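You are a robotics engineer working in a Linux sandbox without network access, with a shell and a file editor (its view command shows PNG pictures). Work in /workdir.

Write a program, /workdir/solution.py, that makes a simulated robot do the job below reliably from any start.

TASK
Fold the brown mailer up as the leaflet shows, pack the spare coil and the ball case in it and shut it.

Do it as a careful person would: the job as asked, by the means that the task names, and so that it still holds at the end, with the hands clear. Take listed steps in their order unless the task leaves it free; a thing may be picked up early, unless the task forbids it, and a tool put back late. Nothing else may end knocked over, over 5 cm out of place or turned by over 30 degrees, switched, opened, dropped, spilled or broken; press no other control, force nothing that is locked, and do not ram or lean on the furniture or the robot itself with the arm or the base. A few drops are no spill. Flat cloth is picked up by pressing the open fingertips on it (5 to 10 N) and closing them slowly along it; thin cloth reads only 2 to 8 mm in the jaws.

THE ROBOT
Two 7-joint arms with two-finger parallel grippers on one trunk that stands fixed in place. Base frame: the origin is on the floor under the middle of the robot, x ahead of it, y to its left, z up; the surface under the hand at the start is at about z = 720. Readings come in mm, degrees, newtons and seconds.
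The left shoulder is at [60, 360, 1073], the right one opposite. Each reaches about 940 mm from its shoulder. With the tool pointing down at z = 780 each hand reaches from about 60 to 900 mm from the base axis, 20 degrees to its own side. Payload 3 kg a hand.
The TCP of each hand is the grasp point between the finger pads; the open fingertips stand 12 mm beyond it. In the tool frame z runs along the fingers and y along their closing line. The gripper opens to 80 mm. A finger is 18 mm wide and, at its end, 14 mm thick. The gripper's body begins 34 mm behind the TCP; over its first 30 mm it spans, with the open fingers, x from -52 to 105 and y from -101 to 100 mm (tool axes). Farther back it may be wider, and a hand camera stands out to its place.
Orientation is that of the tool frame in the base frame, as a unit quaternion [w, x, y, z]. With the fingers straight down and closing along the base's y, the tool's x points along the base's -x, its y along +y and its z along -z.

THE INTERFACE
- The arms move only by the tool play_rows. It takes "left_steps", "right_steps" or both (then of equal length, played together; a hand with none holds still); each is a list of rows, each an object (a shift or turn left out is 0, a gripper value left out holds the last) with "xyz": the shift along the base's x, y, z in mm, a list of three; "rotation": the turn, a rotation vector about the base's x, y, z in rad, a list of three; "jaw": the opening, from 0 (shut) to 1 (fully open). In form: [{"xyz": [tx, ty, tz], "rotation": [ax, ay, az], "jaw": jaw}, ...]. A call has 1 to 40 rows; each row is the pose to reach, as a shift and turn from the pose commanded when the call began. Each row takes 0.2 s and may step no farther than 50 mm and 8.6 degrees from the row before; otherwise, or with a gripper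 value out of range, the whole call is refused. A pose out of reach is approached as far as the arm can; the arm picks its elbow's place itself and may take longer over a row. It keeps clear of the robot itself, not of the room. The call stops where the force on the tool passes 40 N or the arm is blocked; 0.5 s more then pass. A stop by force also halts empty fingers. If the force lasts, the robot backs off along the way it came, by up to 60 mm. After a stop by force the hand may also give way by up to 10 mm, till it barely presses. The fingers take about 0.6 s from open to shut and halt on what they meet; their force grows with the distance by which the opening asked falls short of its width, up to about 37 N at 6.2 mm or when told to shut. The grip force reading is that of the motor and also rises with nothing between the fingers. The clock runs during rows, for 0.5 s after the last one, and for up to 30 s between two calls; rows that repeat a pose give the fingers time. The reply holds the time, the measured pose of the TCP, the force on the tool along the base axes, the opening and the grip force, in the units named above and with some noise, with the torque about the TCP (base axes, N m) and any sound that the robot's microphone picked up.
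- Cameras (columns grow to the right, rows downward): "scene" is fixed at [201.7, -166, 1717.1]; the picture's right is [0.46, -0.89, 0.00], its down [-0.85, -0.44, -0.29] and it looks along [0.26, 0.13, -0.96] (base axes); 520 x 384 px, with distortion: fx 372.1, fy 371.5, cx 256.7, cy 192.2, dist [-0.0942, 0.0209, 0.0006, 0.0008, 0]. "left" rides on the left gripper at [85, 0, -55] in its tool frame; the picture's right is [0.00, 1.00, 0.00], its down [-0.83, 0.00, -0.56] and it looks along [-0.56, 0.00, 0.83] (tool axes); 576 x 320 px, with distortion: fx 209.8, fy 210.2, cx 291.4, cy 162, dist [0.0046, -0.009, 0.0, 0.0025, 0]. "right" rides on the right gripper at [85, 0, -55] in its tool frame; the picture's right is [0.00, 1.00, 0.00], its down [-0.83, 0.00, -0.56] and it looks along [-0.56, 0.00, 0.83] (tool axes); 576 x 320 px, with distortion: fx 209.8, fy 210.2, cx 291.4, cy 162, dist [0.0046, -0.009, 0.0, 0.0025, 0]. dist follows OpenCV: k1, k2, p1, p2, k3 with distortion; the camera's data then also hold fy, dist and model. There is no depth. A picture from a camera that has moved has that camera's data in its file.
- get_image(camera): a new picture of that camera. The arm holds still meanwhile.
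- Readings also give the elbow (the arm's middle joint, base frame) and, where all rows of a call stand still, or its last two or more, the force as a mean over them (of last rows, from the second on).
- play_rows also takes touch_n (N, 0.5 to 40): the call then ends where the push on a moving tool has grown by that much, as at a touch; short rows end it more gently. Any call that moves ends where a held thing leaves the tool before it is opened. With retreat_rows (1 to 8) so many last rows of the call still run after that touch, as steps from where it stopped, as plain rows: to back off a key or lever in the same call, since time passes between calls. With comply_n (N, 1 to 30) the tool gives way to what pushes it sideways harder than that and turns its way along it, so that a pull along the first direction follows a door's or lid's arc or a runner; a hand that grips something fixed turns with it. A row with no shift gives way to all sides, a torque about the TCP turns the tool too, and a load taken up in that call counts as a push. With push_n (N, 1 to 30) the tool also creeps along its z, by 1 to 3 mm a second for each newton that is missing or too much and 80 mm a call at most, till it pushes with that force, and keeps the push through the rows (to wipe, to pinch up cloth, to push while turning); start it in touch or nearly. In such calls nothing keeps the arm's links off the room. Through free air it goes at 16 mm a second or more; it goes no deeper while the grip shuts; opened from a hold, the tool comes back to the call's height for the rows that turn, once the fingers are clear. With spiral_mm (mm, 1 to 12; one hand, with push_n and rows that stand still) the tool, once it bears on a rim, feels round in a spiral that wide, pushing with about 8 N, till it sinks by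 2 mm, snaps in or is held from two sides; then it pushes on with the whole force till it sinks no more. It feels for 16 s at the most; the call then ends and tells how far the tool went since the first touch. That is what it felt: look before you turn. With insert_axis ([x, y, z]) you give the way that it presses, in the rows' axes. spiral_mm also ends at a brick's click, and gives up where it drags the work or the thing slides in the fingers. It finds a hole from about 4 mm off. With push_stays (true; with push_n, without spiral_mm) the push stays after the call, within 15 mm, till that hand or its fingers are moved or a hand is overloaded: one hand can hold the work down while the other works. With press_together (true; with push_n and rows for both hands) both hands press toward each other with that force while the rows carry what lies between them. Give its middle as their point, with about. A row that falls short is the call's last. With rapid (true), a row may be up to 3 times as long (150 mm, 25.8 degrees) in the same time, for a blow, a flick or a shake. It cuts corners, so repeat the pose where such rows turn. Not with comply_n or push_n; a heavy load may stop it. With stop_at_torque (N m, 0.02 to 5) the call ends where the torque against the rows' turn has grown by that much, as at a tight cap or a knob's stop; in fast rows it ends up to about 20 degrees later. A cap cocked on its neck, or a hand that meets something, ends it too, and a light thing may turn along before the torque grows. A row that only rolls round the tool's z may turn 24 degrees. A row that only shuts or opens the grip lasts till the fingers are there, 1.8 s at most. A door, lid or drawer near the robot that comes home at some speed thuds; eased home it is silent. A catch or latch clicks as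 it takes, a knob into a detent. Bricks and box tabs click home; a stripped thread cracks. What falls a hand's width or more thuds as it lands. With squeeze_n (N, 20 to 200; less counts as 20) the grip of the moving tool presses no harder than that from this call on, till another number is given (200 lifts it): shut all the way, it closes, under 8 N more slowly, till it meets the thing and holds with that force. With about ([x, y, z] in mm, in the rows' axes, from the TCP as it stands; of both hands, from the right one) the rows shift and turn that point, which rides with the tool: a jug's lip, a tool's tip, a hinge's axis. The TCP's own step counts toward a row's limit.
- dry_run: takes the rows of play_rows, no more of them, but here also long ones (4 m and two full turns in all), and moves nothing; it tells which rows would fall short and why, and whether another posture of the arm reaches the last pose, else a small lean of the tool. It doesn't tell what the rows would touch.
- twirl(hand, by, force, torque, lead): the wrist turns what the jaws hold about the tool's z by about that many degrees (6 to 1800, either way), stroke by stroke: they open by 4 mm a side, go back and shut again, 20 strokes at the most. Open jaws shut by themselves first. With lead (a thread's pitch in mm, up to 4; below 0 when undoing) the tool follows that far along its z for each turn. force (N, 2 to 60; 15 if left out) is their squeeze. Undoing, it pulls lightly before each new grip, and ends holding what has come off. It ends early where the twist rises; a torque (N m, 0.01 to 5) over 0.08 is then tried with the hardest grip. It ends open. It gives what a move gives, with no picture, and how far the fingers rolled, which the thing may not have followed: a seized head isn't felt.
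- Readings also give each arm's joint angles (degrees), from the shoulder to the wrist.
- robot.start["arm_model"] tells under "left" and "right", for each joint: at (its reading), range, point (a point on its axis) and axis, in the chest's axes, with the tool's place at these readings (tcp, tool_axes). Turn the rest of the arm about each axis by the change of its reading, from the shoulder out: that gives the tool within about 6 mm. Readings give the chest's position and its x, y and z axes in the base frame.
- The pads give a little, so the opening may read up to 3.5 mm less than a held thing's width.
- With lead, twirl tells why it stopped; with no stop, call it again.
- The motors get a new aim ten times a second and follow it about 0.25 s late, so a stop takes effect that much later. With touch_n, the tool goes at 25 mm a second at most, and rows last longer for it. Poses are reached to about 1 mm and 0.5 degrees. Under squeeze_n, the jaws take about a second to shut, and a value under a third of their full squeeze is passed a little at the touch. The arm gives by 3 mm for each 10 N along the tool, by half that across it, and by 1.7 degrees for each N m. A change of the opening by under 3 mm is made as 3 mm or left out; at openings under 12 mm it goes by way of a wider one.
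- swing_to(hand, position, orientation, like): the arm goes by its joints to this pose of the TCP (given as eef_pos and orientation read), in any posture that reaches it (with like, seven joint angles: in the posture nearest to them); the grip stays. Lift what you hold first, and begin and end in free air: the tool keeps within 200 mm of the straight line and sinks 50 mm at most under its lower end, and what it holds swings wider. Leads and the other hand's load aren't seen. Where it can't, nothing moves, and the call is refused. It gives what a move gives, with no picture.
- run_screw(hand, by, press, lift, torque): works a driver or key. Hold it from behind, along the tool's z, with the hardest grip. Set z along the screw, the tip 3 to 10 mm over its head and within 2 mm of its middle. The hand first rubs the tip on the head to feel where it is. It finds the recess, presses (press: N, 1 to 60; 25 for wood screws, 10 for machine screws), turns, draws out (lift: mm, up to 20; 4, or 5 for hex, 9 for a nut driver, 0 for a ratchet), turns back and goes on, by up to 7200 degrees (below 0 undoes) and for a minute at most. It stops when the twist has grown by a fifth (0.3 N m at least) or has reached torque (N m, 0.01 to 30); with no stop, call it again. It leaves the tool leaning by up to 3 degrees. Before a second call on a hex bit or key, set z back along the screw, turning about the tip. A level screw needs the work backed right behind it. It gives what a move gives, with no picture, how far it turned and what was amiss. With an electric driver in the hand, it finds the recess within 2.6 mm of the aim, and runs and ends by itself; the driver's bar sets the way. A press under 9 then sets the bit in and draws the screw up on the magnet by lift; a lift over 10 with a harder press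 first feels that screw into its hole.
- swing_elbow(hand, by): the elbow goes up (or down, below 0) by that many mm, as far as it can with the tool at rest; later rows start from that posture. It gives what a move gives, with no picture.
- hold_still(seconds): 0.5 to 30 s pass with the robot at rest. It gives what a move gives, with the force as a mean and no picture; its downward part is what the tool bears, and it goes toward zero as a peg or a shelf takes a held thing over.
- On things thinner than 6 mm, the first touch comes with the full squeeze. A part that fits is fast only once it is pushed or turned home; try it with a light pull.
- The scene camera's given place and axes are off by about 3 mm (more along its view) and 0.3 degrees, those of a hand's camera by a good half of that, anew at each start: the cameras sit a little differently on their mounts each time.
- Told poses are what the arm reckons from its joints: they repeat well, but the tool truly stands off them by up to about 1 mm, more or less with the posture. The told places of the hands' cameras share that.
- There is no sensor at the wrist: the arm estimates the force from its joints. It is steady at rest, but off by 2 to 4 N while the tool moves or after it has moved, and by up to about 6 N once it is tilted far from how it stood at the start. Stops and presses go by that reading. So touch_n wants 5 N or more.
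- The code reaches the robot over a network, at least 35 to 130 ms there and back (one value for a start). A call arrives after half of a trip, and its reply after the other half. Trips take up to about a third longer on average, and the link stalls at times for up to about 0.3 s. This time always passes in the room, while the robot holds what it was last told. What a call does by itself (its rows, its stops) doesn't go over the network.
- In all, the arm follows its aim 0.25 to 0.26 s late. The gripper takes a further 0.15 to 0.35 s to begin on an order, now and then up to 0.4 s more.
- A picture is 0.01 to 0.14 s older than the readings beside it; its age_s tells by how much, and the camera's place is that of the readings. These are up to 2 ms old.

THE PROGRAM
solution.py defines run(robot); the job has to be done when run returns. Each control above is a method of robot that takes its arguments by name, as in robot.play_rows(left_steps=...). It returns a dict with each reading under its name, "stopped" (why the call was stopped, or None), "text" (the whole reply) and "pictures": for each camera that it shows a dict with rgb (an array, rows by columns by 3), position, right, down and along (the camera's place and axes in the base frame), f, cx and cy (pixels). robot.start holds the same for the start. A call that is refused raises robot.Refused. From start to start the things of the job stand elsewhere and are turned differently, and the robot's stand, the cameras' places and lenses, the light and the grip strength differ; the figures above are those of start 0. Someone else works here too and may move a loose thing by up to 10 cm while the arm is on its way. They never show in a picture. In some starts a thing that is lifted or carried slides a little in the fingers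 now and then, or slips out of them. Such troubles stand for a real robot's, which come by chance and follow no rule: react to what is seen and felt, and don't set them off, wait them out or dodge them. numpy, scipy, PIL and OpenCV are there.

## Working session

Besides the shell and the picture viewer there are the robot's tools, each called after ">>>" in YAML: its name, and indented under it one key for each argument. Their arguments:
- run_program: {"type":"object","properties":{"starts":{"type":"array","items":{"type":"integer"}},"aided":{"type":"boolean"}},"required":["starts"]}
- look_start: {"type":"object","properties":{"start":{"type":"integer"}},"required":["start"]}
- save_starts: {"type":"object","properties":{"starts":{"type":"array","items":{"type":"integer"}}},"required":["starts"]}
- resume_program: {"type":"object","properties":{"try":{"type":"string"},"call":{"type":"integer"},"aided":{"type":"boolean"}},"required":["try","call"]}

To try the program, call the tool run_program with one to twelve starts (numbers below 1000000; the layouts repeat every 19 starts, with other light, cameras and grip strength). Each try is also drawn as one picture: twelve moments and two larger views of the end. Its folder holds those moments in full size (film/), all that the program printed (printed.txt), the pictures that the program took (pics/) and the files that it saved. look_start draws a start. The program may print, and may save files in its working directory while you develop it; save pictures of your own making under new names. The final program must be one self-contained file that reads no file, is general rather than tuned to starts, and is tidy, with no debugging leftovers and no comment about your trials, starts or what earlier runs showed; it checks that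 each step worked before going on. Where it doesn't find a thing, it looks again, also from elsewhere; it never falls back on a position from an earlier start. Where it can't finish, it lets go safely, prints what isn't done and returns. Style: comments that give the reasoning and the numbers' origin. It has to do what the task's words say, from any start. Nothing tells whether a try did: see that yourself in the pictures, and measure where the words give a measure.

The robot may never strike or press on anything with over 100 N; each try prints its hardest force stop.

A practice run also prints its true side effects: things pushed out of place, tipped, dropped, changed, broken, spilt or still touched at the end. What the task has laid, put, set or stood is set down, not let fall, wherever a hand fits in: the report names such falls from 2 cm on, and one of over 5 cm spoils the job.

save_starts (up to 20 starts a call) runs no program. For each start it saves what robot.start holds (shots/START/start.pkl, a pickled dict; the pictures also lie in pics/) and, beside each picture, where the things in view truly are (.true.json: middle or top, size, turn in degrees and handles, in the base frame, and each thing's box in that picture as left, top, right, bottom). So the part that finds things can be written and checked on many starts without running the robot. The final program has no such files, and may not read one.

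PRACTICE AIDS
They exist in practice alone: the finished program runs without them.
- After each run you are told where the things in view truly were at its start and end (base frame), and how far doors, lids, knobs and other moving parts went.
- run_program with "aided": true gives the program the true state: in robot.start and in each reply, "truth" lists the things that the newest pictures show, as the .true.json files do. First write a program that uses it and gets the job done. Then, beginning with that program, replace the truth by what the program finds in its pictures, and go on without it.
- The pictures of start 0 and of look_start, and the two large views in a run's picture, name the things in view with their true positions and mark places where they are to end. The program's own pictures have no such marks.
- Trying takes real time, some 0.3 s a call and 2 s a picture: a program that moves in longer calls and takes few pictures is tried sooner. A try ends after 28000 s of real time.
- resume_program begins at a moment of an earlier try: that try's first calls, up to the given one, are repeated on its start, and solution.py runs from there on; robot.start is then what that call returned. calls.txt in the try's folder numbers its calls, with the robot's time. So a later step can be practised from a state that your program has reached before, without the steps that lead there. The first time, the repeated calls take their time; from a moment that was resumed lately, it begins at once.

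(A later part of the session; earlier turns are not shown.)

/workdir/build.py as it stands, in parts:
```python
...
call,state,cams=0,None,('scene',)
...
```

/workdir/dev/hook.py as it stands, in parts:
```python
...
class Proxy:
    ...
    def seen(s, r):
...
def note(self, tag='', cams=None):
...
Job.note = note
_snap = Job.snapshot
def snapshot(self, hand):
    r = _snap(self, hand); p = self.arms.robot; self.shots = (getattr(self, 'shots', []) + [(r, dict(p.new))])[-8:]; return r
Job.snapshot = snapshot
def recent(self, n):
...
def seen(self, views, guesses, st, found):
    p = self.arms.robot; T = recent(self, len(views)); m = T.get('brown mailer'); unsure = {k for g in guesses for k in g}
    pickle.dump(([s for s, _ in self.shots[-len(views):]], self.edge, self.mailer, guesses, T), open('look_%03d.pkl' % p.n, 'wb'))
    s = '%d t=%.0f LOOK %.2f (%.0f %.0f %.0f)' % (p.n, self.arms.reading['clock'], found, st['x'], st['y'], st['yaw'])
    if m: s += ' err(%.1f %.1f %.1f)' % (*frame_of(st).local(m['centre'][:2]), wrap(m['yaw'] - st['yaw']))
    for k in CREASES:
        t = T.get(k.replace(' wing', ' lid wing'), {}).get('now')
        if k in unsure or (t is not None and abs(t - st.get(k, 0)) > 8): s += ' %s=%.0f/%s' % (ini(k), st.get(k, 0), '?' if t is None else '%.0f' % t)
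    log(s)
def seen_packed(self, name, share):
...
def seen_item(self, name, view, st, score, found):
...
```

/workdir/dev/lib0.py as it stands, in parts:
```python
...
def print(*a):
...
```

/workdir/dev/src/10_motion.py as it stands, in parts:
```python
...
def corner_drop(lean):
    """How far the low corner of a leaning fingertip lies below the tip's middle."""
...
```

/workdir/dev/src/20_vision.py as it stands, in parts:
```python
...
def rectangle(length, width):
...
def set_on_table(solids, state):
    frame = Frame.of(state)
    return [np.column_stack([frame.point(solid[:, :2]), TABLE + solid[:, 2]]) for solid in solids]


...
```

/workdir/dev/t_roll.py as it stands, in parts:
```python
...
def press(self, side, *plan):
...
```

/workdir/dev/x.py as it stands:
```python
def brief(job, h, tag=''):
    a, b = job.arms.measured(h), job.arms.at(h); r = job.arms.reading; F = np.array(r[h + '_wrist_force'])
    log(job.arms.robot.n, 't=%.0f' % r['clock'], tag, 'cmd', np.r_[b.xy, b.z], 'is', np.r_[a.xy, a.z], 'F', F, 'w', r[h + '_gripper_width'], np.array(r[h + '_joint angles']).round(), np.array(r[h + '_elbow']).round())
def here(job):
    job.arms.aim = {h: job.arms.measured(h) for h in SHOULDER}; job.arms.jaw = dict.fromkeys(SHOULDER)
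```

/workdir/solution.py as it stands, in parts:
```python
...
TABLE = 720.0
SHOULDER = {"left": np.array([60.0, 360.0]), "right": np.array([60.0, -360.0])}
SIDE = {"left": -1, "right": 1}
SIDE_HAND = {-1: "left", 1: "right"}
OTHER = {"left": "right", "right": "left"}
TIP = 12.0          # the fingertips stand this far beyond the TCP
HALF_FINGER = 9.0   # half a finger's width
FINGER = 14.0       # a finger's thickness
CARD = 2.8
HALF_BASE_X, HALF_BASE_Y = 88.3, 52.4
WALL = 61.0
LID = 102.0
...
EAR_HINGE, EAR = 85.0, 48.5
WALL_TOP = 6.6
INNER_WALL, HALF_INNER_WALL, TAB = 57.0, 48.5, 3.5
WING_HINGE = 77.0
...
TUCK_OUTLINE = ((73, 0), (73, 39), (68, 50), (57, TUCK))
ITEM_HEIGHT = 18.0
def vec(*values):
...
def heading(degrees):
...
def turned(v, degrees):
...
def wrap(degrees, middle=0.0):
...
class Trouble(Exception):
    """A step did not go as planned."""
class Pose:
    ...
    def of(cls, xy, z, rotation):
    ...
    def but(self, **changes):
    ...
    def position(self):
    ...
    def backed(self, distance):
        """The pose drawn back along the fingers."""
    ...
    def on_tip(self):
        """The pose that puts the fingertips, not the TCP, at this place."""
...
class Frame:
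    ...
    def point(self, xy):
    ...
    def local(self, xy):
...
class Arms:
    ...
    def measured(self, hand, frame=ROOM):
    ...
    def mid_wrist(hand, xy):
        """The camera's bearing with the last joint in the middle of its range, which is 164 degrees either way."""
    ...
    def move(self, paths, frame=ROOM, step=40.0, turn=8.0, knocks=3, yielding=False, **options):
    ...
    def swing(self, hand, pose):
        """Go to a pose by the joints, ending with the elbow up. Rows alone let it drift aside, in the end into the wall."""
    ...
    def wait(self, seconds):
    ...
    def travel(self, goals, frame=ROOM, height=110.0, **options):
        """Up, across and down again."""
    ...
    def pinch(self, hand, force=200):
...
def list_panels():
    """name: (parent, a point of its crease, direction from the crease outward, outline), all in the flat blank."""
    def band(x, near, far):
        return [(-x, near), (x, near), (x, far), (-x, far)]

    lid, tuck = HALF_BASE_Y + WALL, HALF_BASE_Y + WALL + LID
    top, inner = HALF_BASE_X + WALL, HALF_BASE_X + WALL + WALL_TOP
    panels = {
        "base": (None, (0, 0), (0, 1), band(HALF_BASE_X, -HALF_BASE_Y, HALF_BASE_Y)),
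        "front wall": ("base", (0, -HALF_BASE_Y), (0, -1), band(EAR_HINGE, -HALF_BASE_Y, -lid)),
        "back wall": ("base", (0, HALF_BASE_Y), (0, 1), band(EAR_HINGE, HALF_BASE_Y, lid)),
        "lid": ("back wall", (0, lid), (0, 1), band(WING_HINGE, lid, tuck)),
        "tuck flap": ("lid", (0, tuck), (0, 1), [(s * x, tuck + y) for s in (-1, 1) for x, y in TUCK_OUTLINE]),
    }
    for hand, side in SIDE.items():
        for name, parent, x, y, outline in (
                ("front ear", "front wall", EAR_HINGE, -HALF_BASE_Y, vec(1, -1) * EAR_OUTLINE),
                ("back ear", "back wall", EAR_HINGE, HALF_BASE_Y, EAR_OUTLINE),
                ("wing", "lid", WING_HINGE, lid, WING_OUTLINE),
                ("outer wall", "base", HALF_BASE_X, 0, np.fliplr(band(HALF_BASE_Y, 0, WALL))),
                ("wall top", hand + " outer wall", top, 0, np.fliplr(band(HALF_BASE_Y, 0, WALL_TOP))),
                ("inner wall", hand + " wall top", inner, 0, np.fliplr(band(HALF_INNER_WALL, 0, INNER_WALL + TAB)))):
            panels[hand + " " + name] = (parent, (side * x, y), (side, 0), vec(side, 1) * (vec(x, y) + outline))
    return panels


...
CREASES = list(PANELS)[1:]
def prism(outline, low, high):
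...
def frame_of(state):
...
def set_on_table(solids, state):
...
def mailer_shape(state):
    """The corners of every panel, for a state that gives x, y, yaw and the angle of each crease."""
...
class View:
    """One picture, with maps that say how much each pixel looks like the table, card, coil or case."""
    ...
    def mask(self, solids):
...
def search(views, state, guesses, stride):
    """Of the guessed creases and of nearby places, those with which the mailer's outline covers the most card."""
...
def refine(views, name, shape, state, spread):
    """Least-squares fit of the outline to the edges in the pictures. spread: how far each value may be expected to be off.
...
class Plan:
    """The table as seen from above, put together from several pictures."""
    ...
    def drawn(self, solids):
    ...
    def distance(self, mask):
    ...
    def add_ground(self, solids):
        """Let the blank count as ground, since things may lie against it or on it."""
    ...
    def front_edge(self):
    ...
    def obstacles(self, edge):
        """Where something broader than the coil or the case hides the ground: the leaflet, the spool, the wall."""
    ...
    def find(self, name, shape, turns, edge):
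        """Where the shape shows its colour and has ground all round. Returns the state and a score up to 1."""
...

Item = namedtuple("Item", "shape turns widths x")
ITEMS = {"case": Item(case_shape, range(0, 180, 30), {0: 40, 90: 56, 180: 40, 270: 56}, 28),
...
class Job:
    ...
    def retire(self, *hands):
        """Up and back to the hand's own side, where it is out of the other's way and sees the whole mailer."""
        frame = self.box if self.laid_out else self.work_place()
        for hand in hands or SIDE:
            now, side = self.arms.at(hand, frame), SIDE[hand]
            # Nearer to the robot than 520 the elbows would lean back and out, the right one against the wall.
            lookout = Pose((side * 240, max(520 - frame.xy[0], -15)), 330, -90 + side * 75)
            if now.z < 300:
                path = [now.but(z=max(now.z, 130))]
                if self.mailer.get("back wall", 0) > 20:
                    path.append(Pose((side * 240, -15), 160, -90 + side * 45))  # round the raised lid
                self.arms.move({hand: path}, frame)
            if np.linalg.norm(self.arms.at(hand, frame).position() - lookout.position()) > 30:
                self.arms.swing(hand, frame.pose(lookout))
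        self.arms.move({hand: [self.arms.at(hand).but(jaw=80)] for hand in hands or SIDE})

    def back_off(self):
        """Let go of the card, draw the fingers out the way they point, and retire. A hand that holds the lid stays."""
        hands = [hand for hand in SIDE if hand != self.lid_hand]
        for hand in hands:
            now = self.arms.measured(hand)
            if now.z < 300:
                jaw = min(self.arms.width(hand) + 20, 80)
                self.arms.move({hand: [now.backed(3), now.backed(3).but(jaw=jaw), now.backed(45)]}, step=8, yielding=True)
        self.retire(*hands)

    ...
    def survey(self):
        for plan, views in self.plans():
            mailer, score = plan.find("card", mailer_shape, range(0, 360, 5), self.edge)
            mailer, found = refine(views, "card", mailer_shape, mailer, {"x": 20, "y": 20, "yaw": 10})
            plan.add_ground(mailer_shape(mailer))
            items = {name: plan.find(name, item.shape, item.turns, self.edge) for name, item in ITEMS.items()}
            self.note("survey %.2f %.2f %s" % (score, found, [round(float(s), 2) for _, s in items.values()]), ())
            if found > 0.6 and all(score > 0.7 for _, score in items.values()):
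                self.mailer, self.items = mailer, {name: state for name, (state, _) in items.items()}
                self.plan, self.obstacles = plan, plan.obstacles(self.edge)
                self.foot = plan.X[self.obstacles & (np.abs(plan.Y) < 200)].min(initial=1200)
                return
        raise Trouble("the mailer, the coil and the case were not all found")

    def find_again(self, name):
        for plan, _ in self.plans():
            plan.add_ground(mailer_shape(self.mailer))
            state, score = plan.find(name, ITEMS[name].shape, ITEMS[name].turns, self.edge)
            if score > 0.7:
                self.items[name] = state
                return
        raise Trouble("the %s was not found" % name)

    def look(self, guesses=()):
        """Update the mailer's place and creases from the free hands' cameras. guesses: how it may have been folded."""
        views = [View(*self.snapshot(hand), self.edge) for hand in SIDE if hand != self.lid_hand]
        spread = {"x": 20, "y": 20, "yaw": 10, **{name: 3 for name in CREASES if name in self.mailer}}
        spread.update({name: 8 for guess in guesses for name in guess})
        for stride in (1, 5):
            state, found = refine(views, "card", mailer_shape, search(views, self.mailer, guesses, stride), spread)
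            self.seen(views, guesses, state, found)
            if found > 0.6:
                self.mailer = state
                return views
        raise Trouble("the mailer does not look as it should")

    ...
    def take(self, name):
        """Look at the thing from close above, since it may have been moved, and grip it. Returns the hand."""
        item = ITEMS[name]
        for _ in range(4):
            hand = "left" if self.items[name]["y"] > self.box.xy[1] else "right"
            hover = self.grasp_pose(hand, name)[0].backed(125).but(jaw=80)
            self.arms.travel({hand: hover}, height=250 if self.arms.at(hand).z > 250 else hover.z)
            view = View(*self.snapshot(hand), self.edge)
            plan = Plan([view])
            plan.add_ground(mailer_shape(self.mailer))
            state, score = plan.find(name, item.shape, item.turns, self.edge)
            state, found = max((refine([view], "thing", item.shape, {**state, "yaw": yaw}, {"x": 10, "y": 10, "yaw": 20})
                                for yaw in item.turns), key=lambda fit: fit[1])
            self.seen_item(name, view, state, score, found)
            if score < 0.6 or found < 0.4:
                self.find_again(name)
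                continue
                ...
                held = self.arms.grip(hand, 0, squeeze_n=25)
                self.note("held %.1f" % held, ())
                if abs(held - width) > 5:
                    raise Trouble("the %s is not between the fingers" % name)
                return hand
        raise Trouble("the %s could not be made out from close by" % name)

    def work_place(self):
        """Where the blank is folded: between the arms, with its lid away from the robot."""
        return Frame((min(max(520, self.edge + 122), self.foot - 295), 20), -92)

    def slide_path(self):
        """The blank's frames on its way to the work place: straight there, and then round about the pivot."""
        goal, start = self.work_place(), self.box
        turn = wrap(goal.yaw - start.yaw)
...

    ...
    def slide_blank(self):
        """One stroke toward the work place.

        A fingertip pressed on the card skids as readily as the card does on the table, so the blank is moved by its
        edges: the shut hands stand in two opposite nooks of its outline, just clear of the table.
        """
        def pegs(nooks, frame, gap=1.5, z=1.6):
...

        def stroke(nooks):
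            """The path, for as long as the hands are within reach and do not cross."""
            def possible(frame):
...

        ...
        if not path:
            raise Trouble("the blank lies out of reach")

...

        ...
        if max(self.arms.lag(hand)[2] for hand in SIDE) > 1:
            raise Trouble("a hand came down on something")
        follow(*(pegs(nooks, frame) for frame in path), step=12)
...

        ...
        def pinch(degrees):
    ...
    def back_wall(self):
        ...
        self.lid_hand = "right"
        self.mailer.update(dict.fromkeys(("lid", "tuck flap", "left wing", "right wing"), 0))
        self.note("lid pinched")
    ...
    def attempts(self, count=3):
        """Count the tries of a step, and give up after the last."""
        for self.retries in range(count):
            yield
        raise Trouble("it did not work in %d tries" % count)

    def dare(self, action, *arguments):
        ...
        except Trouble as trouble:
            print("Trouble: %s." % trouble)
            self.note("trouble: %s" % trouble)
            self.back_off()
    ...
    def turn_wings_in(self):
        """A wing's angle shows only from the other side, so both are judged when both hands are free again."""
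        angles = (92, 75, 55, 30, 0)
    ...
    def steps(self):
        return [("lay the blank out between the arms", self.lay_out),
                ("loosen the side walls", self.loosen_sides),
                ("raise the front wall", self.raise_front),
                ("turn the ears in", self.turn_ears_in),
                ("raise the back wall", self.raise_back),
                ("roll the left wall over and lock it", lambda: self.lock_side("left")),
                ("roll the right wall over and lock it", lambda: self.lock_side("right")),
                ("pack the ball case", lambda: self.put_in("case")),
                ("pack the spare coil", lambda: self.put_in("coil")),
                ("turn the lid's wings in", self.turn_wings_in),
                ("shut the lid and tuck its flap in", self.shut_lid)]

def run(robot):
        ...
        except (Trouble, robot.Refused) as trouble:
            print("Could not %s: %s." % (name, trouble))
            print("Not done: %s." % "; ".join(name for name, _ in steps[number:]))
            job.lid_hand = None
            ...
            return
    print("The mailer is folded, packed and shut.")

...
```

```bash
cd /workdir && cat > dev/src/40_look.py <<'E'


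# The job.

# turns: the yaws to try when it is sought. widths: how wide it is between the fingers, by the camera's bearing from its
# own x. x: its place in the box, where the two lie side by side with 7 mm between them.
Item = namedtuple("Item", "shape turns widths x")
ITEMS = {
    "case": Item(case_shape, range(0, 180, 30), {0: CASE_WIDTH, 90: CASE_LENGTH, 180: CASE_WIDTH, 270: CASE_LENGTH}, 28),
    "coil": Item(coil_shape, [0], dict.fromkeys(range(0, 360, 30), COIL), -24),
}
LOOK_HEIGHT = 330.0  # from here a hand's camera sees the whole blank, at about 2 mm a pixel
LOOKOUTS = ((480, 230), (660, 330), (420, 330), (600, 170))  # x, and y to each hand's own side
CAMERA_SHIFTS = [(hand, axis) for hand in SIDE for axis in "uv"]
GOOD_FIT = 0.6  # a right fit finds 0.8 of its outline or more, and a wrong one under half
PACK_LEAN = 6.0  # leaning forward by this much, a hand in the box clears the open lid
SIDE_GRIP = -15.0  # the y at which a side wall is worked: near its middle, but clear of the lid and the hand on it
PIVOT = (0, 45)  # about the middle of the flat blank
# Pairs of inner corners of the blank's outline that face each other. One is beside a front ear, and the other
# beside the far back ear or the far end of the tuck flap.
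NOOKS = [vec((side * x, y), (-side * (EAR_HINGE + EAR), -HALF_BASE_Y))
         for x, y in ((EAR_HINGE + EAR, HALF_BASE_Y), (TUCK_OUTLINE[0][0], 210)) for side in (-1, 1)]


class Job:
    """The moves, and what is known of the table. Poses are in the mailer's frame wherever self.go plays them."""

    def __init__(self, robot):
        self.arms = Arms(robot)
        self.mailer, self.items = None, {}  # their states, as last seen
        self.plan = self.obstacles = None
        self.edge = self.foot = None  # the x of the table's front edge, and of the nearest obstacle ahead
        self.lid_hand = None  # the hand that steadies the box by its lid
        self.laid_out, self.retries = False, 0

    @property
    def box(self):
        return Frame.of(self.mailer)

    def go(self, hand, *poses, **options):
        self.arms.move({hand: list(poses)}, self.box, **options)

    def free_hands(self):
        return [hand for hand in SIDE if hand != self.lid_hand]

    def retire(self, *hands):
        """Up and back to the hand's own side, where it is out of the other's way and sees the whole mailer."""
        frame = self.box if self.laid_out else self.work_place()
        for hand in hands or SIDE:
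            now, side = self.arms.at(hand, frame), SIDE[hand]
            # Nearer to the robot than 520 the elbows would lean back and out, the right one against the wall.
            lookout = Pose((side * 240, max(520 - frame.xy[0], -15)), LOOK_HEIGHT, -90 + side * 75)
            if now.z < 300:
                path = [now.but(z=max(now.z, 130))]
                if self.mailer.get("back wall", 0) > 20:
                    path.append(Pose((side * 240, -15), 160, -90 + side * 45))  # round the raised lid
                self.arms.move({hand: path}, frame)
            if np.linalg.norm(self.arms.at(hand, frame).position() - lookout.position()) > 30:
                self.arms.swing(hand, frame.pose(lookout))
        self.arms.move({hand: [self.arms.at(hand).but(jaw=80)] for hand in hands or SIDE})

    def back_off(self):
        """Let go of the card, draw the fingers out the way they point, and retire. A hand that holds the lid stays."""
        for hand in self.free_hands():
            now = self.arms.measured(hand)
            if now.z < 300:
                loose = now.backed(3).but(jaw=min(self.arms.width(hand) + 20, 80))
                self.arms.move({hand: [now.backed(3), loose, now.backed(45)]}, step=8, yielding=True)
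        self.retire(*self.free_hands())

    # Finding things. The scene camera is not used: the arms hide the work from it, and the hands' see it finer.

    def plans(self):
        """Ever better plans of the table, as the hands go from one lookout to the next."""
        snapshots = []
        for x, y in LOOKOUTS:
            self.arms.travel({hand: Pose((x, -side * y), LOOK_HEIGHT, -side * 90, (0, side * 15), jaw=80)
                              for hand, side in SIDE.items()}, height=LOOK_HEIGHT)
            snapshots += map(self.arms.snapshot, SIDE)
            # The fingers hide a part of each picture, which takes a second lookout to fill in.
            if len(snapshots) > 2:
                self.edge = self.edge or Plan([View(*snapshot) for snapshot in snapshots]).front_edge()
                views = [View(*snapshot, self.edge) for snapshot in snapshots]
                yield Plan(views), views

    def survey(self):
        """Find the flat blank, the coil, the case, and whatever else stands on the table."""
        for plan, views in self.plans():
            mailer, _ = plan.find("card", mailer_shape, range(0, 360, 5), self.edge)
            mailer, found = refine(views, "card", mailer_shape, mailer, {"x": 20, "y": 20, "yaw": 10})
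            plan.add_ground(mailer_shape(mailer))
            items = {name: plan.find(name, item.shape, item.turns, self.edge) for name, item in ITEMS.items()}
            self.note("survey %.2f %s" % (found, [round(float(s), 2) for _, s in items.values()]), ())
            if found > GOOD_FIT and all(score > 0.7 for _, score in items.values()):
                self.mailer, self.items = mailer, {name: state for name, (state, _) in items.items()}
                self.plan, self.obstacles = plan, plan.obstacles(self.edge)
                self.foot = plan.X[self.obstacles & (np.abs(plan.Y) < 200)].min(initial=plan.X.max())
                return
        raise Trouble("the mailer, the coil and the case were not all found")

    def find_again(self, name):
        for plan, _ in self.plans():
            plan.add_ground(mailer_shape(self.mailer))
            state, score = plan.find(name, ITEMS[name].shape, ITEMS[name].turns, self.edge)
            if score > 0.7:
                self.items[name] = state
                return
        raise Trouble("the %s was not found" % name)

    def look(self, guesses=()):
        """Update the mailer's place and creases from the free hands' cameras, and return the views.

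        guesses are the ways in which it may have been folded since the last look.
        """
        spread = {"x": 20, "y": 20, "yaw": 10, **{name: 3 for name in CREASES if name in self.mailer}}
        spread.update({name: 8 for guess in guesses for name in guess})
        for stride in (1, 5, 3):
            views = [View(*self.arms.snapshot(hand), self.edge) for hand in self.free_hands()]
            state, found = refine(views, "card", mailer_shape, search(views, self.mailer, guesses, stride), spread)
            self.seen(views, guesses, state, found)
            if found > GOOD_FIT:
                self.mailer = state
                return views
            # It may have been moved, so seek it more widely, and from a little higher and farther out.
            aims = {hand: self.arms.at(hand) for hand in self.free_hands()}
            self.arms.move({hand: [aim.but(xy=aim.xy + (30, 0), z=aim.z + 30)] for hand, aim in aims.items()})
        raise Trouble("the mailer does not look as it should")

    # Taking the coil and the case.

    @staticmethod
    def at_table(xy, camera, lean):
        """The pose with the fingertips at this spot and their lowest edge 5 mm up, which clears the blank."""
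        return Pose(xy, 5 + corner_drop(np.linalg.norm(lean)), camera, lean).on_tip()

    def grasp_pose(self, hand, name):
        """The best way to take the thing, and its width that way."""
        item, frame = ITEMS[name], Frame.of(self.items[name])
        gripper = prism(((-54, -105), (40, -105), (112, -30), (112, 30), (40, 105), (-54, 105)), 0, 0)
        standing = [solid for solid in mailer_shape(self.mailer) if solid[:, 2].max() > TABLE + 45]
        tall = self.obstacles | self.plan.drawn(standing)
        # An upright hand is good for 760 mm from its shoulder, and for 4 mm more with each degree that it leans back.
        home = SHOULDER[hand] - frame.xy
        back = home * np.clip((np.linalg.norm(home) - 760) / 4, 0, 30) / np.linalg.norm(home)

        def cost(bearing):
            """Worst is a gripper over something tall or a lean along its closing line; then a wide grip; then turning."""
            camera = frame.yaw + bearing
            overlap = (tall * self.plan.drawn(set_on_table([gripper], {**self.items[name], "yaw": camera}))).sum()
            turn = abs(wrap(camera - self.arms.mid_wrist(hand, frame.xy)))
            return 15 * overlap + 40 * abs(back @ heading(camera + 90)) + 10 * item.widths[bearing] + turn

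        bearing = min(item.widths, key=cost)
        camera, width = frame.yaw + bearing, item.widths[bearing]
        # Taken with the lean that the hand will have in the box, the thing hangs level there.
        lean = back @ heading(camera) if np.linalg.norm(back) > 3 else PACK_LEAN
        return self.at_table(frame.xy, camera, lean * heading(camera)).but(jaw=min(width + 30, 80)), width

    def take(self, name):
        """Look at the thing from close above, since it may have been moved, and grip it. Returns the hand."""
        item, spread = ITEMS[name], {"x": 10, "y": 10, "yaw": 20}
        for _ in range(4):
            hand = "left" if self.items[name]["y"] > self.box.xy[1] else "right"
            hover = self.grasp_pose(hand, name)[0].backed(125).but(jaw=80)
            # From a lookout, the way stays above the raised lid, whose flap ends at 218.
            self.arms.travel({hand: hover}, height=250 if self.arms.at(hand).z > 250 else hover.z)
            view = View(*self.arms.snapshot(hand), self.edge)
            plan = Plan([view])
            plan.add_ground(mailer_shape(self.mailer))
            state, score = plan.find(name, item.shape, item.turns, self.edge)
            fits = [refine([view], "thing", item.shape, {**state, "yaw": yaw}, spread) for yaw in item.turns]
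            state, found = max(fits, key=lambda fit: fit[1])
            self.seen_item(name, view, state, score, found)
            if score < 0.6 or found < 0.4:  # less than usual, as the blank may lie behind a part of the outline
                self.find_again(name)
                continue
            self.items[name] = state
            grasp, width = self.grasp_pose(hand, name)
            if np.linalg.norm(grasp.backed(125).xy - hover.xy) < 25:  # or else look again from right above it
                self.arms.move({hand: [grasp.backed(125), grasp.backed(30)]})
                self.arms.move({hand: [grasp]}, step=10, knocks=0)
                held = self.arms.grip(hand, 0, squeeze_n=25)
                self.note("held %.1f" % held, ())
                if abs(held - width) > 5:
                    raise Trouble("the %s is not between the fingers" % name)
                return hand
        raise Trouble("the %s could not be made out from close by" % name)

    def set_aside(self, name, hand):
        """Carry the held thing, 12 mm above the table, to a free spot beside the work place, and set it down."""
        plan, now = self.plan, self.arms.at(hand)
        free = (self.room_to_spare() > 65) & (plan.distance(self.obstacles) > 130)
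        free &= (plan.X > self.edge + 80) & (plan.ground > 0.5)
        wish = self.work_place().point((SIDE[hand] * 340, 20))
        wish[0] -= 5 * min(now.lean[0] + PACK_LEAN, 0)  # a hand that leans back cannot come as near
        best = np.argmin(np.hypot(plan.X - wish[0], plan.Y - wish[1]) + 1000 * ~free)
        goal = vec(plan.X.flat[best], plan.Y.flat[best])
        down = self.at_table(goal, now.camera, now.lean)
        self.arms.move({hand: [now.but(z=now.z + 12), down.but(z=now.z + 12), down.but(z=down.z + 12)]}, step=20)
        self.arms.move({hand: [down]}, step=6)
        self.arms.grip(hand, 80)
        self.items[name] = {**self.items[name], "x": goal[0], "y": goal[1]}
        self.arms.move({hand: [down.but(z=140)]})

    # Bringing the blank to the work place.

    def work_place(self):
        """Where the blank is folded: between the arms, with its lid away from the robot.

        The arms work best at x = 520. But the front wall, which ends 113 before the middle, has to lie on the table,
        and the tuck flap, which ends 270 behind it, has to stay short of the leaflet. A little to the left and turned
        by 2 degrees, the work keeps the right elbow off the wall.
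        """
        return Frame((min(max(520, self.edge + 122), self.foot - 295), 20), -92)

    def placed(self):
        off = self.work_place().local(self.box.xy)
        return np.abs(off).max() < 12 and abs(wrap(self.box.yaw - self.work_place().yaw)) < 3.5

    def slide_path(self):
        """The blank's frames on its way to the work place: straight there, and then round about the pivot."""
        goal, start = self.work_place(), self.box
        turn = wrap(goal.yaw - start.yaw)
        turn += np.clip(turn, -2.5, 2.5)  # by so much the blank trails the fingers, which have some play in their nooks
        way = [(xy, start.yaw) for xy in np.linspace(start.point(PIVOT), goal.point(PIVOT), 8)]
        way += [(goal.point(PIVOT), start.yaw + part) for part in np.linspace(0, turn, 2 + int(abs(turn) / 8))[1:]]
        return [Frame(xy - turned(PIVOT, yaw), yaw) for xy, yaw in way]

    def room_to_spare(self):
        """For each cell of the plan, its distance from where the blank will pass and the fingers will work."""
        solids = [solid for frame in self.slide_path() for solid in mailer_shape(frame.state())]
        fingers = prism(((-265, -120), (265, -120), (265, 130), (190, 240), (-190, 240), (-265, 130)), 0, 0)
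        return self.plan.distance(self.plan.drawn(solids + set_on_table([fingers], self.work_place().state())))

    def in_the_way(self, name):
        """The case's corners are 34 from its middle, so 45 leaves a centimetre."""
        return self.plan.at(self.room_to_spare(), Frame.of(self.items[name]).xy) < 45

    def slide_blank(self):
        """One stroke toward the work place.

        A fingertip pressed on the card skids as readily as the card does on the table, so the blank is moved by its
        edges: the shut hands stand in two opposite nooks of its outline, lower than the card is thick.
        """
        def pegs(nooks, frame, gap=1.5, z=1.6):
            half = np.abs(turned(np.diag((HALF_FINGER, FINGER)), -frame.yaw)).sum(0)
            return {hand: Pose(frame.point(nook + np.sign(nook) * (half + gap)), z, 180, jaw=0).on_tip()
                    for hand, nook in zip(SIDE, nooks)}

        def stroke(nooks):
            """The path, for as long as the hands are within reach and do not cross."""
            def possible(frame):
                left, right = (pose.xy for pose in pegs(nooks, frame).values())
                reach = [np.linalg.norm(xy - SHOULDER[hand]) for hand, xy in zip(SIDE, (left, right))]
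                return (left - right)[1] > 140 and 300 < min(reach) and max(reach) < 760
            return list(takewhile(possible, self.slide_path()))

        def follow(*stands, **options):
            self.arms.move({hand: [stand[hand] for stand in stands] for hand in SIDE}, **options)

        nooks = max((pair[::order] for pair in NOOKS for order in (1, -1)), key=lambda nooks: len(stroke(nooks)))
        path = stroke(nooks)
        if not path:
            raise Trouble("the blank lies out of reach")
        self.arms.travel(pegs(nooks, path[0], gap=12, z=12), height=60)
        follow(pegs(nooks, path[0], gap=12), step=4)
        if max(self.arms.lag(hand)[2] for hand in SIDE) > 1:
            raise Trouble("a hand came down on something")
        follow(*(pegs(nooks, frame) for frame in path), step=12)
        self.mailer.update(path[-1].state())
        self.note("slid")
        follow(pegs(nooks, path[-1], gap=8), pegs(nooks, path[-1], gap=8, z=12), step=5)
E
cat > dev/src/50_job.py <<'E'

    # Folding a flap that lies flat. Forces are set as lags (see Arms.give), so that they last from call to call.

    def hold_down(self, hand, xy, away, lean, height=110):
        """Press the card to the table with both fingertips, leaning away from the other hand.

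        22 N hold it against a flap's 15, and leave room under the robot's limit of 40.
        """
        pose = Pose(xy, CARD + corner_drop(lean), away, lean * heading(away), jaw=50).on_tip()
        self.arms.travel({hand: pose.but(z=pose.z + 8)}, self.box, height)
        self.go(hand, pose.but(z=pose.z - 22 * self.arms.give(hand)), step=2)

    def bear_down(self, hand, pose, force):
        """Go to the pose, but at the height at which the hand presses with that force on what it now touches."""
        self.go(hand, pose.but(z=self.arms.measured(hand).z - force * self.arms.give(hand)), step=1, yielding=True)

    @staticmethod
    def flap_finger(hinge, out, floor=TIP):
        """How to place a shut hand at a flap that runs from the hinge toward the bearing out.

        floor is the TCP's height with the fingertips on the table.
        """
        def finger(reach, z, lean=0):
            """The pose with the fingertip's inner corner so far out from the hinge and above the table."""
            reach, z = vec(reach, z + floor - TIP) + HALF_FINGER * heading(-lean)
            return Pose(hinge + reach * heading(out), z, out, lean * heading(out)).on_tip()
        return finger

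    def pick_edge(self, hand, hinge, out, length, rise=45, load=15.5, deeper=0.0):
        """Lift the free edge of a flat flap by the friction of a finger, and leave the flap standing ajar.

        No finger fits under the card. So it presses on the edge with load newtons, toward the hinge, and swings up
        about the hinge to rise degrees. The other hand holds the blank, and meanwhile by deeper newtons more.
        """
        holder = OTHER[hand]
        hold = self.arms.at(holder, self.box)
        # The card is thinner than three times the arm's error, so the table's height is felt beside the edge.
        finger = self.flap_finger(hinge, out)
        self.arms.travel({hand: finger(length + 8, 5).but(jaw=0)}, self.box)
        self.go(hand, finger(length + 8, -1.5), step=0.8)
        floor = max(self.arms.measured(hand).z, TIP + 0.2)
        finger = self.flap_finger(hinge, out, floor)
        self.go(hand, finger(length + 8, 2), finger(length + 5, 0.7), step=3)
        # Creep up to the edge and load it. Once it is met, the holder pushes back, or the blank would follow the push.
        reach, lag, give = length + 2, 0, self.arms.give(hand)
        load, deeper = (load + 1.5 * self.retries) * give, (deeper + 2 * self.retries) * self.arms.give(holder)
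        while lag < load:
            reach -= np.clip(load + 0.8 - lag, 1.2, 4)
            if reach < length - 20:
                raise Trouble("the flap's edge is not where it was seen")
            counter = hold.but(xy=hold.xy + 3 * heading(out), z=hold.z - deeper) if lag > 1.3 else hold
            self.arms.move({hand: [finger(reach, 0.7)], holder: [counter]}, self.box, step=1)
            lag = self.arms.lag(hand, self.box)[:2] @ heading(out)
        # The arc is laid about the hinge as it was felt, and is too tight by the lag of 16 N.
        finger = self.flap_finger(hinge + (reach + lag - length) * heading(out), out, floor)
        self.note("loaded %.1f" % (reach + lag - length))
        self.go(hand, *(finger(*((length - 1 - 16 * give) * heading(a) + (0, 2))) for a in np.linspace(0, rise, 12)))
        self.arms.wait(5)
        self.note("lift")
        lifted = np.linalg.norm(self.arms.lag(hand)) > 6 * give
        # Ease the flap back to about half the angle, where it rests, so that it does not snap off the finger.
        self.go(hand, finger(*((length - 5) * heading(rise * 0.7))), finger(*((length - 2) * heading(rise / 2))), step=4)
        self.arms.move({hand: [finger(*((length + 7) * heading(rise / 2)))], holder: [hold]}, self.box, step=3)
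        if not lifted:
            raise Trouble("the flap slipped off the finger")
        return finger

    def get_under(self, hand, crease, hinge, out, length, **options):
        """Bring a finger before the flap's edge, and the edge off the table unless it is already."""
        if self.mailer.get(crease, 0) < 15:
            return self.pick_edge(hand, hinge, out, length, **options)
        finger = self.flap_finger(hinge, out)
        self.arms.travel({hand: finger(length + 12, 10).but(jaw=0)}, self.box)
        return finger

    def push_over(self, hand, finger, length, angle, seconds, lean):
        """Slip the finger under a flap that stands ajar, bend it over to the angle, hold it, and let it spring back.

        The hand leans outward more as it goes, up to lean, to keep clear of the holder.
        """
        def behind(degrees):
            tilt = min(lean, 4 + degrees / 3)
            if degrees + tilt < 85:  # the flap's edge rides on the finger's side, 8 mm up
                return finger(*((length - 4) * heading(degrees) - 8 * heading(90 - tilt)), tilt)
            radius = np.interp(degrees, (90, angle), (length - 11, length - 18))  # the tip's corner is on its back
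            return finger(*(radius * heading(degrees) + CARD / 2 * heading(degrees - 90) + (0, CARD / 2)), tilt)

        self.go(hand, finger(length + 7, 5, 10), finger(length - 5, 5, 10), step=4)
        self.go(hand, *map(behind, np.linspace(24, angle, 14)), step=7)
        self.arms.wait(seconds)
        self.note("over")
        self.go(hand, behind(100), behind(80), finger(length / 2 + 5, length - 8, 15), step=8)
        self.go(hand, finger(length / 2 + 15, length + 10))

    def loosen_side(self, side):
        """Leave the end of a side flap standing ajar, at about 28 degrees.

        Lifting an edge takes a firm hold on the base, which the walls will soon put out of reach.
        """
        hand, out = SIDE_HAND[side], 90 - side * 90
        hinge = vec(side * (HALF_BASE_X + WALL + WALL_TOP / 2), 0)
        self.hold_down(OTHER[hand], (-side * 35, 0), out + 180, 12)
        self.pick_edge(hand, hinge, out, INNER_WALL + WALL_TOP / 2 + 2, rise=55)
        self.retire()

    def front_wall(self):
        """The hands face each other across the base. The holder moves in for the bend, once the edge is up."""
        self.arms.swing("right", self.box.pose(Pose((40, -130), 130, -90)))
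        self.hold_down("left", (20, 88), 105, 22)
        # This crease is the longest, so its edge takes the most lifting, and the holder the most force.
        finger = self.get_under("right", "front wall", vec(26, -HALF_BASE_Y), -90, WALL, load=12, deeper=7)
        self.go("right", finger(WALL + 12, 15, 10))
        self.hold_down("left", (10, 30), 105, 28, height=35)
        self.push_over("right", finger, WALL, 157, 11, 22)
        self.mailer.update({hand + " front ear": -22 for hand in SIDE})  # the table has bent them back
        self.note("front wall")
        self.retire()

    def back_ear(self, side):
        """The back ears are creased while their wall lies flat, as nothing would hold the wall once it is up."""
        hand, middle = SIDE_HAND[side], HALF_BASE_Y + 25.6  # of the ear's free edge, or a little behind
        self.hold_down(OTHER[hand], (-side * 42, middle), 90 + side * 90, 21)
        finger = self.get_under(hand, hand + " back ear", vec(side * EAR_HINGE, middle), 90 - side * 90, EAR)
        self.push_over(hand, finger, EAR, 146, 10, 24)
        self.note("back ear")
        self.retire()

    def front_ear(self, side):
        """A front ear stands on edge, so it is pinched from above near its end and led round its crease."""
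        hand = SIDE_HAND[side]

        def astride(degrees):
            along = 90 - side * (90 - degrees)
            return Pose(vec(side * EAR_HINGE, -HALF_BASE_Y) + 43 * heading(along), 38, along)

        self.hold_down(OTHER[hand], (-side * 140, 25), 90 + side * 90, 15)
        # Wide open, the fingers come down round the ear whether it is straight or bent back.
        self.arms.travel({hand: astride(15).but(xy=astride(0).xy - (0, 5), jaw=60)}, self.box)
        self.go(hand, astride(15))
        self.arms.pinch(hand, 20)
        # It has to rest at about 85: sticking out more, it would catch on the rising side wall.
        self.go(hand, *map(astride, np.linspace(15, 153, 20)))
        self.arms.wait(11)
        self.note("over")
        self.go(hand, *map(astride, np.linspace(153, 90, 9)))
        self.arms.grip(hand, 25)
        self.go(hand, astride(90).but(z=110))
        self.note("front ear")
        self.retire()

    # The back wall. Its ears meet the base at 90 degrees, so it cannot be over-bent. A hand holds it up by the lid
    # till the side walls are locked over the ears, and steadies the whole box that way.

    @staticmethod
    def on_back_wall(x, along, off, degrees):
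        """xy and z of a point that rides on the back wall: so far along it from its crease, and off its inner face."""
        y, z = vec(HALF_BASE_Y, CARD / 2) + turned((along, off), degrees)
        return (x, y), z

    def lid_grip(self, hand, degrees, along=194, back=0, x=48, lean=38):
        """A pinch on the tuck flap, which runs from 163 to 218 along the back wall and the lid in one plane.

        The hand stands x to its own side and leans out that way, to leave the other side wall free. back tips the
        fingers back from that plane.
        """
        side = SIDE[hand]
        xy, z = self.on_back_wall(side * x, along, 0, degrees)
        upright = Pose(xy, z, 90 - side * 90, (side * lean, 0)).rotation()
        return Pose.of(xy, z, Rotation.from_euler("x", degrees - back - 90, degrees=True) * upright)

    def shift_box(self, hand):
        """With the lid off the table the box needs less room, so the hand draws it to where the arms work best."""
        goal = Frame((min(max(525, self.edge + 110), self.foot - 200), 20), self.work_place().yaw)
        self.arms.move({hand: [self.arms.at(hand, self.box)]}, goal, step=6)
        self.mailer.update(goal.state())

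    def back_wall(self):
        """The left hand turns the wall up by its standing ear, as by a crank, and the right hand takes over at the lid."""
        def crank(degrees, off=30):
            # From this lean the camera clears the table at the start, and the gripper clears the front ear at 60.
            return Pose(*self.on_back_wall(-EAR_HINGE - 2, 36, off, degrees), 90, (0, 33 - degrees))

        # The crease is stiffest as it first gives. Unless the base is held then, the ear may turn between the fingers.
        self.hold_down("right", (125, 0), 0, 25)
        start = self.mailer.get("back wall", 0)
        self.arms.travel({"left": crank(start, 70).but(jaw=40)}, self.box)
        self.go("left", crank(start), step=15)
        self.arms.pinch("left")
        self.go("left", *map(crank, np.linspace(start, 60, 21)))
        self.note("cranked %.1f" % self.arms.reading["left_finger_force"])
        self.arms.wait(4)
        self.go("right", self.arms.at("right", self.box).but(z=60), Pose((170, 0), 130, 0, (25, 0)), step=15)
        self.shift_box("left")
        self.note("shifted")
        grip = self.lid_grip("right", 56, along=192)  # the lid sags a little
        self.arms.travel({"right": grip.backed(40).but(jaw=80)}, self.box, height=200)
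        self.go("right", grip, step=15)
        self.arms.pinch("right")
        self.lid_hand = "right"
        self.mailer.update(dict.fromkeys(("lid", "tuck flap", "left wing", "right wing"), 0))
        self.note("lid pinched")
        self.go("left", *map(crank, np.linspace(60, 52, 5)))  # so that the crease is slack when the ear is let go
        self.arms.grip("left", 30)
        self.go("left", crank(52).but(xy=(-95, 20), z=95), Pose((-200, -15), 130, -135))
        self.go("right", grip.but(z=grip.z - 8), step=2)  # down, to keep the base on the table
        self.note("let go")
        self.retire("left")

    def stand_back_wall(self):
        """Bring the lid upright while the base is held. It goes slowly, to let the wall's crease creep."""
        self.hold_down("left", (-135, 0), 180, 25)
        self.note("held")
        for angle in (66, 76, 86):
            self.go("right", *(self.lid_grip("right", a, back=2) for a in np.linspace(angle - 6, angle, 8)), step=4)
        self.lean_lid(88)
        self.lean_lid(90)
        self.retire("left")
        self.note("alone")

    def lean_lid(self, degrees):
        """Hold the lid at this angle, and bear down on it with 12 N, which keeps the box from sliding."""
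        self.bear_down(self.lid_hand, self.lid_grip(self.lid_hand, degrees, back=degrees - 90), 12)

    def take_lid(self, hand, x=48, along=192, lean=38):
        grip = self.lid_grip(hand, 90, along, x=x, lean=lean)
        self.arms.travel({hand: grip.backed(45).but(jaw=70)}, self.box, height=230)
        self.go(hand, grip, step=15)
        self.arms.pinch(hand)
        self.lid_hand = hand
        self.bear_down(hand, grip, 12)
        self.note("lid taken")

    def drop_lid(self):
        """Take the force off the lid, and then let go of it."""
        hand, self.lid_hand = self.lid_hand, None
        now = self.arms.measured(hand, self.box)
        self.go(hand, now, step=2)
        self.arms.grip(hand, 50)
        self.go(hand, now.backed(50), step=15)
        self.retire(hand)

    # The side walls. Each is an outer wall, a narrow top and an inner wall, which rolls in over the two ears and
    # locks with two tabs in slots of the base.

    @staticmethod
    def straddle(side, out, z, lean, opening):
        """A hand that closes across a side wall, its outer pad's tip so far out from the wall's crease and z high."""
        out, z = vec(out, z) + opening / 2 * heading(180 - lean)
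        return Pose((side * (HALF_BASE_X + out), SIDE_GRIP), z, -90, (side * lean, 0), jaw=opening).on_tip()

    def raise_side(self, side):
        """Scoop the inner wall upright, pinch it, and raise the outer wall by it till that has a crease too."""
        hand, root = SIDE_HAND[side], WALL + WALL_TOP / 2

        def scoop(degrees, below, opening):
            """The outer finger behind the inner wall, reaching so far below its edge."""
            reach, z = (INNER_WALL + 2) * heading(degrees)
            if degrees > 60:  # a steep wall is met by the finger's tip, no longer by its side
                reach -= below / np.tan(np.radians(degrees))
            return self.straddle(side, root + reach, z - below, (90 - degrees) / 6, opening)

        def holding(outer):
            """The pinch 40 mm along the inner wall, which tips inward by a quarter of the outer wall's angle."""
            inner = 90 + outer / 4
            reach, z = WALL * heading(outer) + WALL_TOP * heading((outer + inner) / 2) + 40 * heading(inner)
            return Pose((side * (HALF_BASE_X + reach), SIDE_GRIP), z, -90, (side * (90 - inner), 0))

        self.arms.travel({hand: self.straddle(side, root + INNER_WALL + 14, 8, 12, 70)}, self.box)
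        stages = (20, 12, 70), (35, 12, 60), (50, 13, 50), (65, 17, 40), (80, 24, 28), (90, 29, 16)
        self.go(hand, *(scoop(*stage) for stage in stages), step=6)
        self.go(hand, holding(0).but(jaw=0), squeeze_n=200)
        self.arms.wait(0.5)
        self.go(hand, *map(holding, np.linspace(5, 88, 17)), step=6)
        self.arms.wait(6)
        self.note("raised")
        self.go(hand, *map(holding, np.linspace(80, 45, 5)), step=10)  # back to where it rests
        self.arms.grip(hand, 50)
        now = self.arms.at(hand, self.box)
        self.go(hand, now.but(z=now.z + 45), self.straddle(side, 115, 115, 33, 45))
        self.note("side")

    def roll_side(self, side):
        """Roll the inner wall into the box, and press its tabs home.

        The outer finger pushes the outer wall upright. That runs the inner wall against the inner finger, which folds
        it down as the hand straightens. The gripper's body, 46 behind the tips, then rests on the wall's top.
        """
        hand, face = SIDE_HAND[side], CARD / 2
        path = ((115, 60, 33, 45), (50, 46, 33, 45), (face, 46, 33, 45), (face, 44, 16, 42), (face, 42, 0, 36),
                (face, 32, 0, 30), (face, 26, 0, 24))
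        self.go(hand, *(self.straddle(side, *stage) for stage in path), step=6, turn=4, yielding=True)
        # The back ear lies under the wall's top only if its wall is upright. Any sooner, the wing would be in the way.
        self.lean_lid(94)
        self.note("leant")
        # The tabs are over their slots when the walls are 9.4 to 10 mm across. The opening that gives this depends on
        # the gripper's strength, so it is corrected from press to press. Shut fingers would take the push by friction.
        astride = self.straddle(side, face, 26, 0, WALL_TOP + CARD).but(jaw=None)
        jaw, locked = 8, self.arms.clicks + 2
        for _ in range(5):
            self.go(hand, astride.but(z=self.arms.measured(hand).z + 2, jaw=jaw), step=2, yielding=True)
            for force in (10, 13, 16, 20, 33, 33):  # gently at first, while the fingers still draw the wall in
                self.bear_down(hand, astride, force)
                self.arms.wait(1.5)
            self.note("press %d %.0f %.1f" % (self.arms.clicks, self.arms.reading[hand + "_finger_force"], self.arms.width(hand)))
            jaw += -1.5 if self.arms.width(hand) > 10 else 0.7
            for force in (22, 31, 31):  # with the fingers off the wall, all of the push goes to the tabs
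                self.bear_down(hand, astride.but(jaw=13), force)
                self.arms.wait(1)
            self.note("home")
            if self.arms.clicks >= locked:
                break
        self.lean_lid(90)
        self.bear_down(hand, astride, 0)
        self.arms.grip(hand, 30)
        self.go(hand, astride.but(z=90), Pose((side * 200, -15), 110, -90))
        self.retire(hand)
        self.note("rolled")
E
cat > dev/src/60_shut.py <<'E'

    # Packing.

    def take_for_packing(self, name):
        """A grip that is too wide or too slanting for the box serves to put the thing where it can be taken anew."""
        for _ in range(2):
            hand = self.take(name)
            now, narrow = self.arms.at(hand), self.arms.width(hand) < min(ITEMS[name].widths.values()) + 5
            if narrow and abs(now.lean @ heading(now.camera) - PACK_LEAN) < 4:
                return hand
            self.set_aside(name, hand)
        raise Trouble("the %s could not be taken the right way" % name)

    def pack(self, name):
        """Carry the thing low over the table, lift it over the side wall, and lower it as far as the hand goes.

        The gripper is wider than the box, so it stops just above the walls. That leaves 14 mm under the thing, and
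        the fingertips above the one that is already in.
        """
        hand = self.take_for_packing(name)
        side, now = SIDE[hand], self.arms.at(hand, self.box)
        place = Pose((ITEMS[name].x, -2), 22.5, -90, (0, -PACK_LEAN)).on_tip()
        over, low = place.but(z=98), now.but(z=now.z + 24)
        # At 260 from the middle the hand can pass the wings and turn about itself.
        wide = low.but(xy=(side * max(side * low.xy[0], 260), low.xy[1]))
        beside = place.but(xy=(side * 260, -15), z=low.z)
        self.go(hand, low, wide, low.but(xy=beside.xy), beside, step=25)
        self.go(hand, beside.but(xy=(side * 160, -15)), over.but(xy=(side * 145, -15)), over, step=25)
        try:
            self.go(hand, place, step=8, knocks=0)
        except Trouble:
            if self.arms.width(hand) > 20:  # still held, so it is set down rather than let go up here
                self.go(hand, over, step=10)
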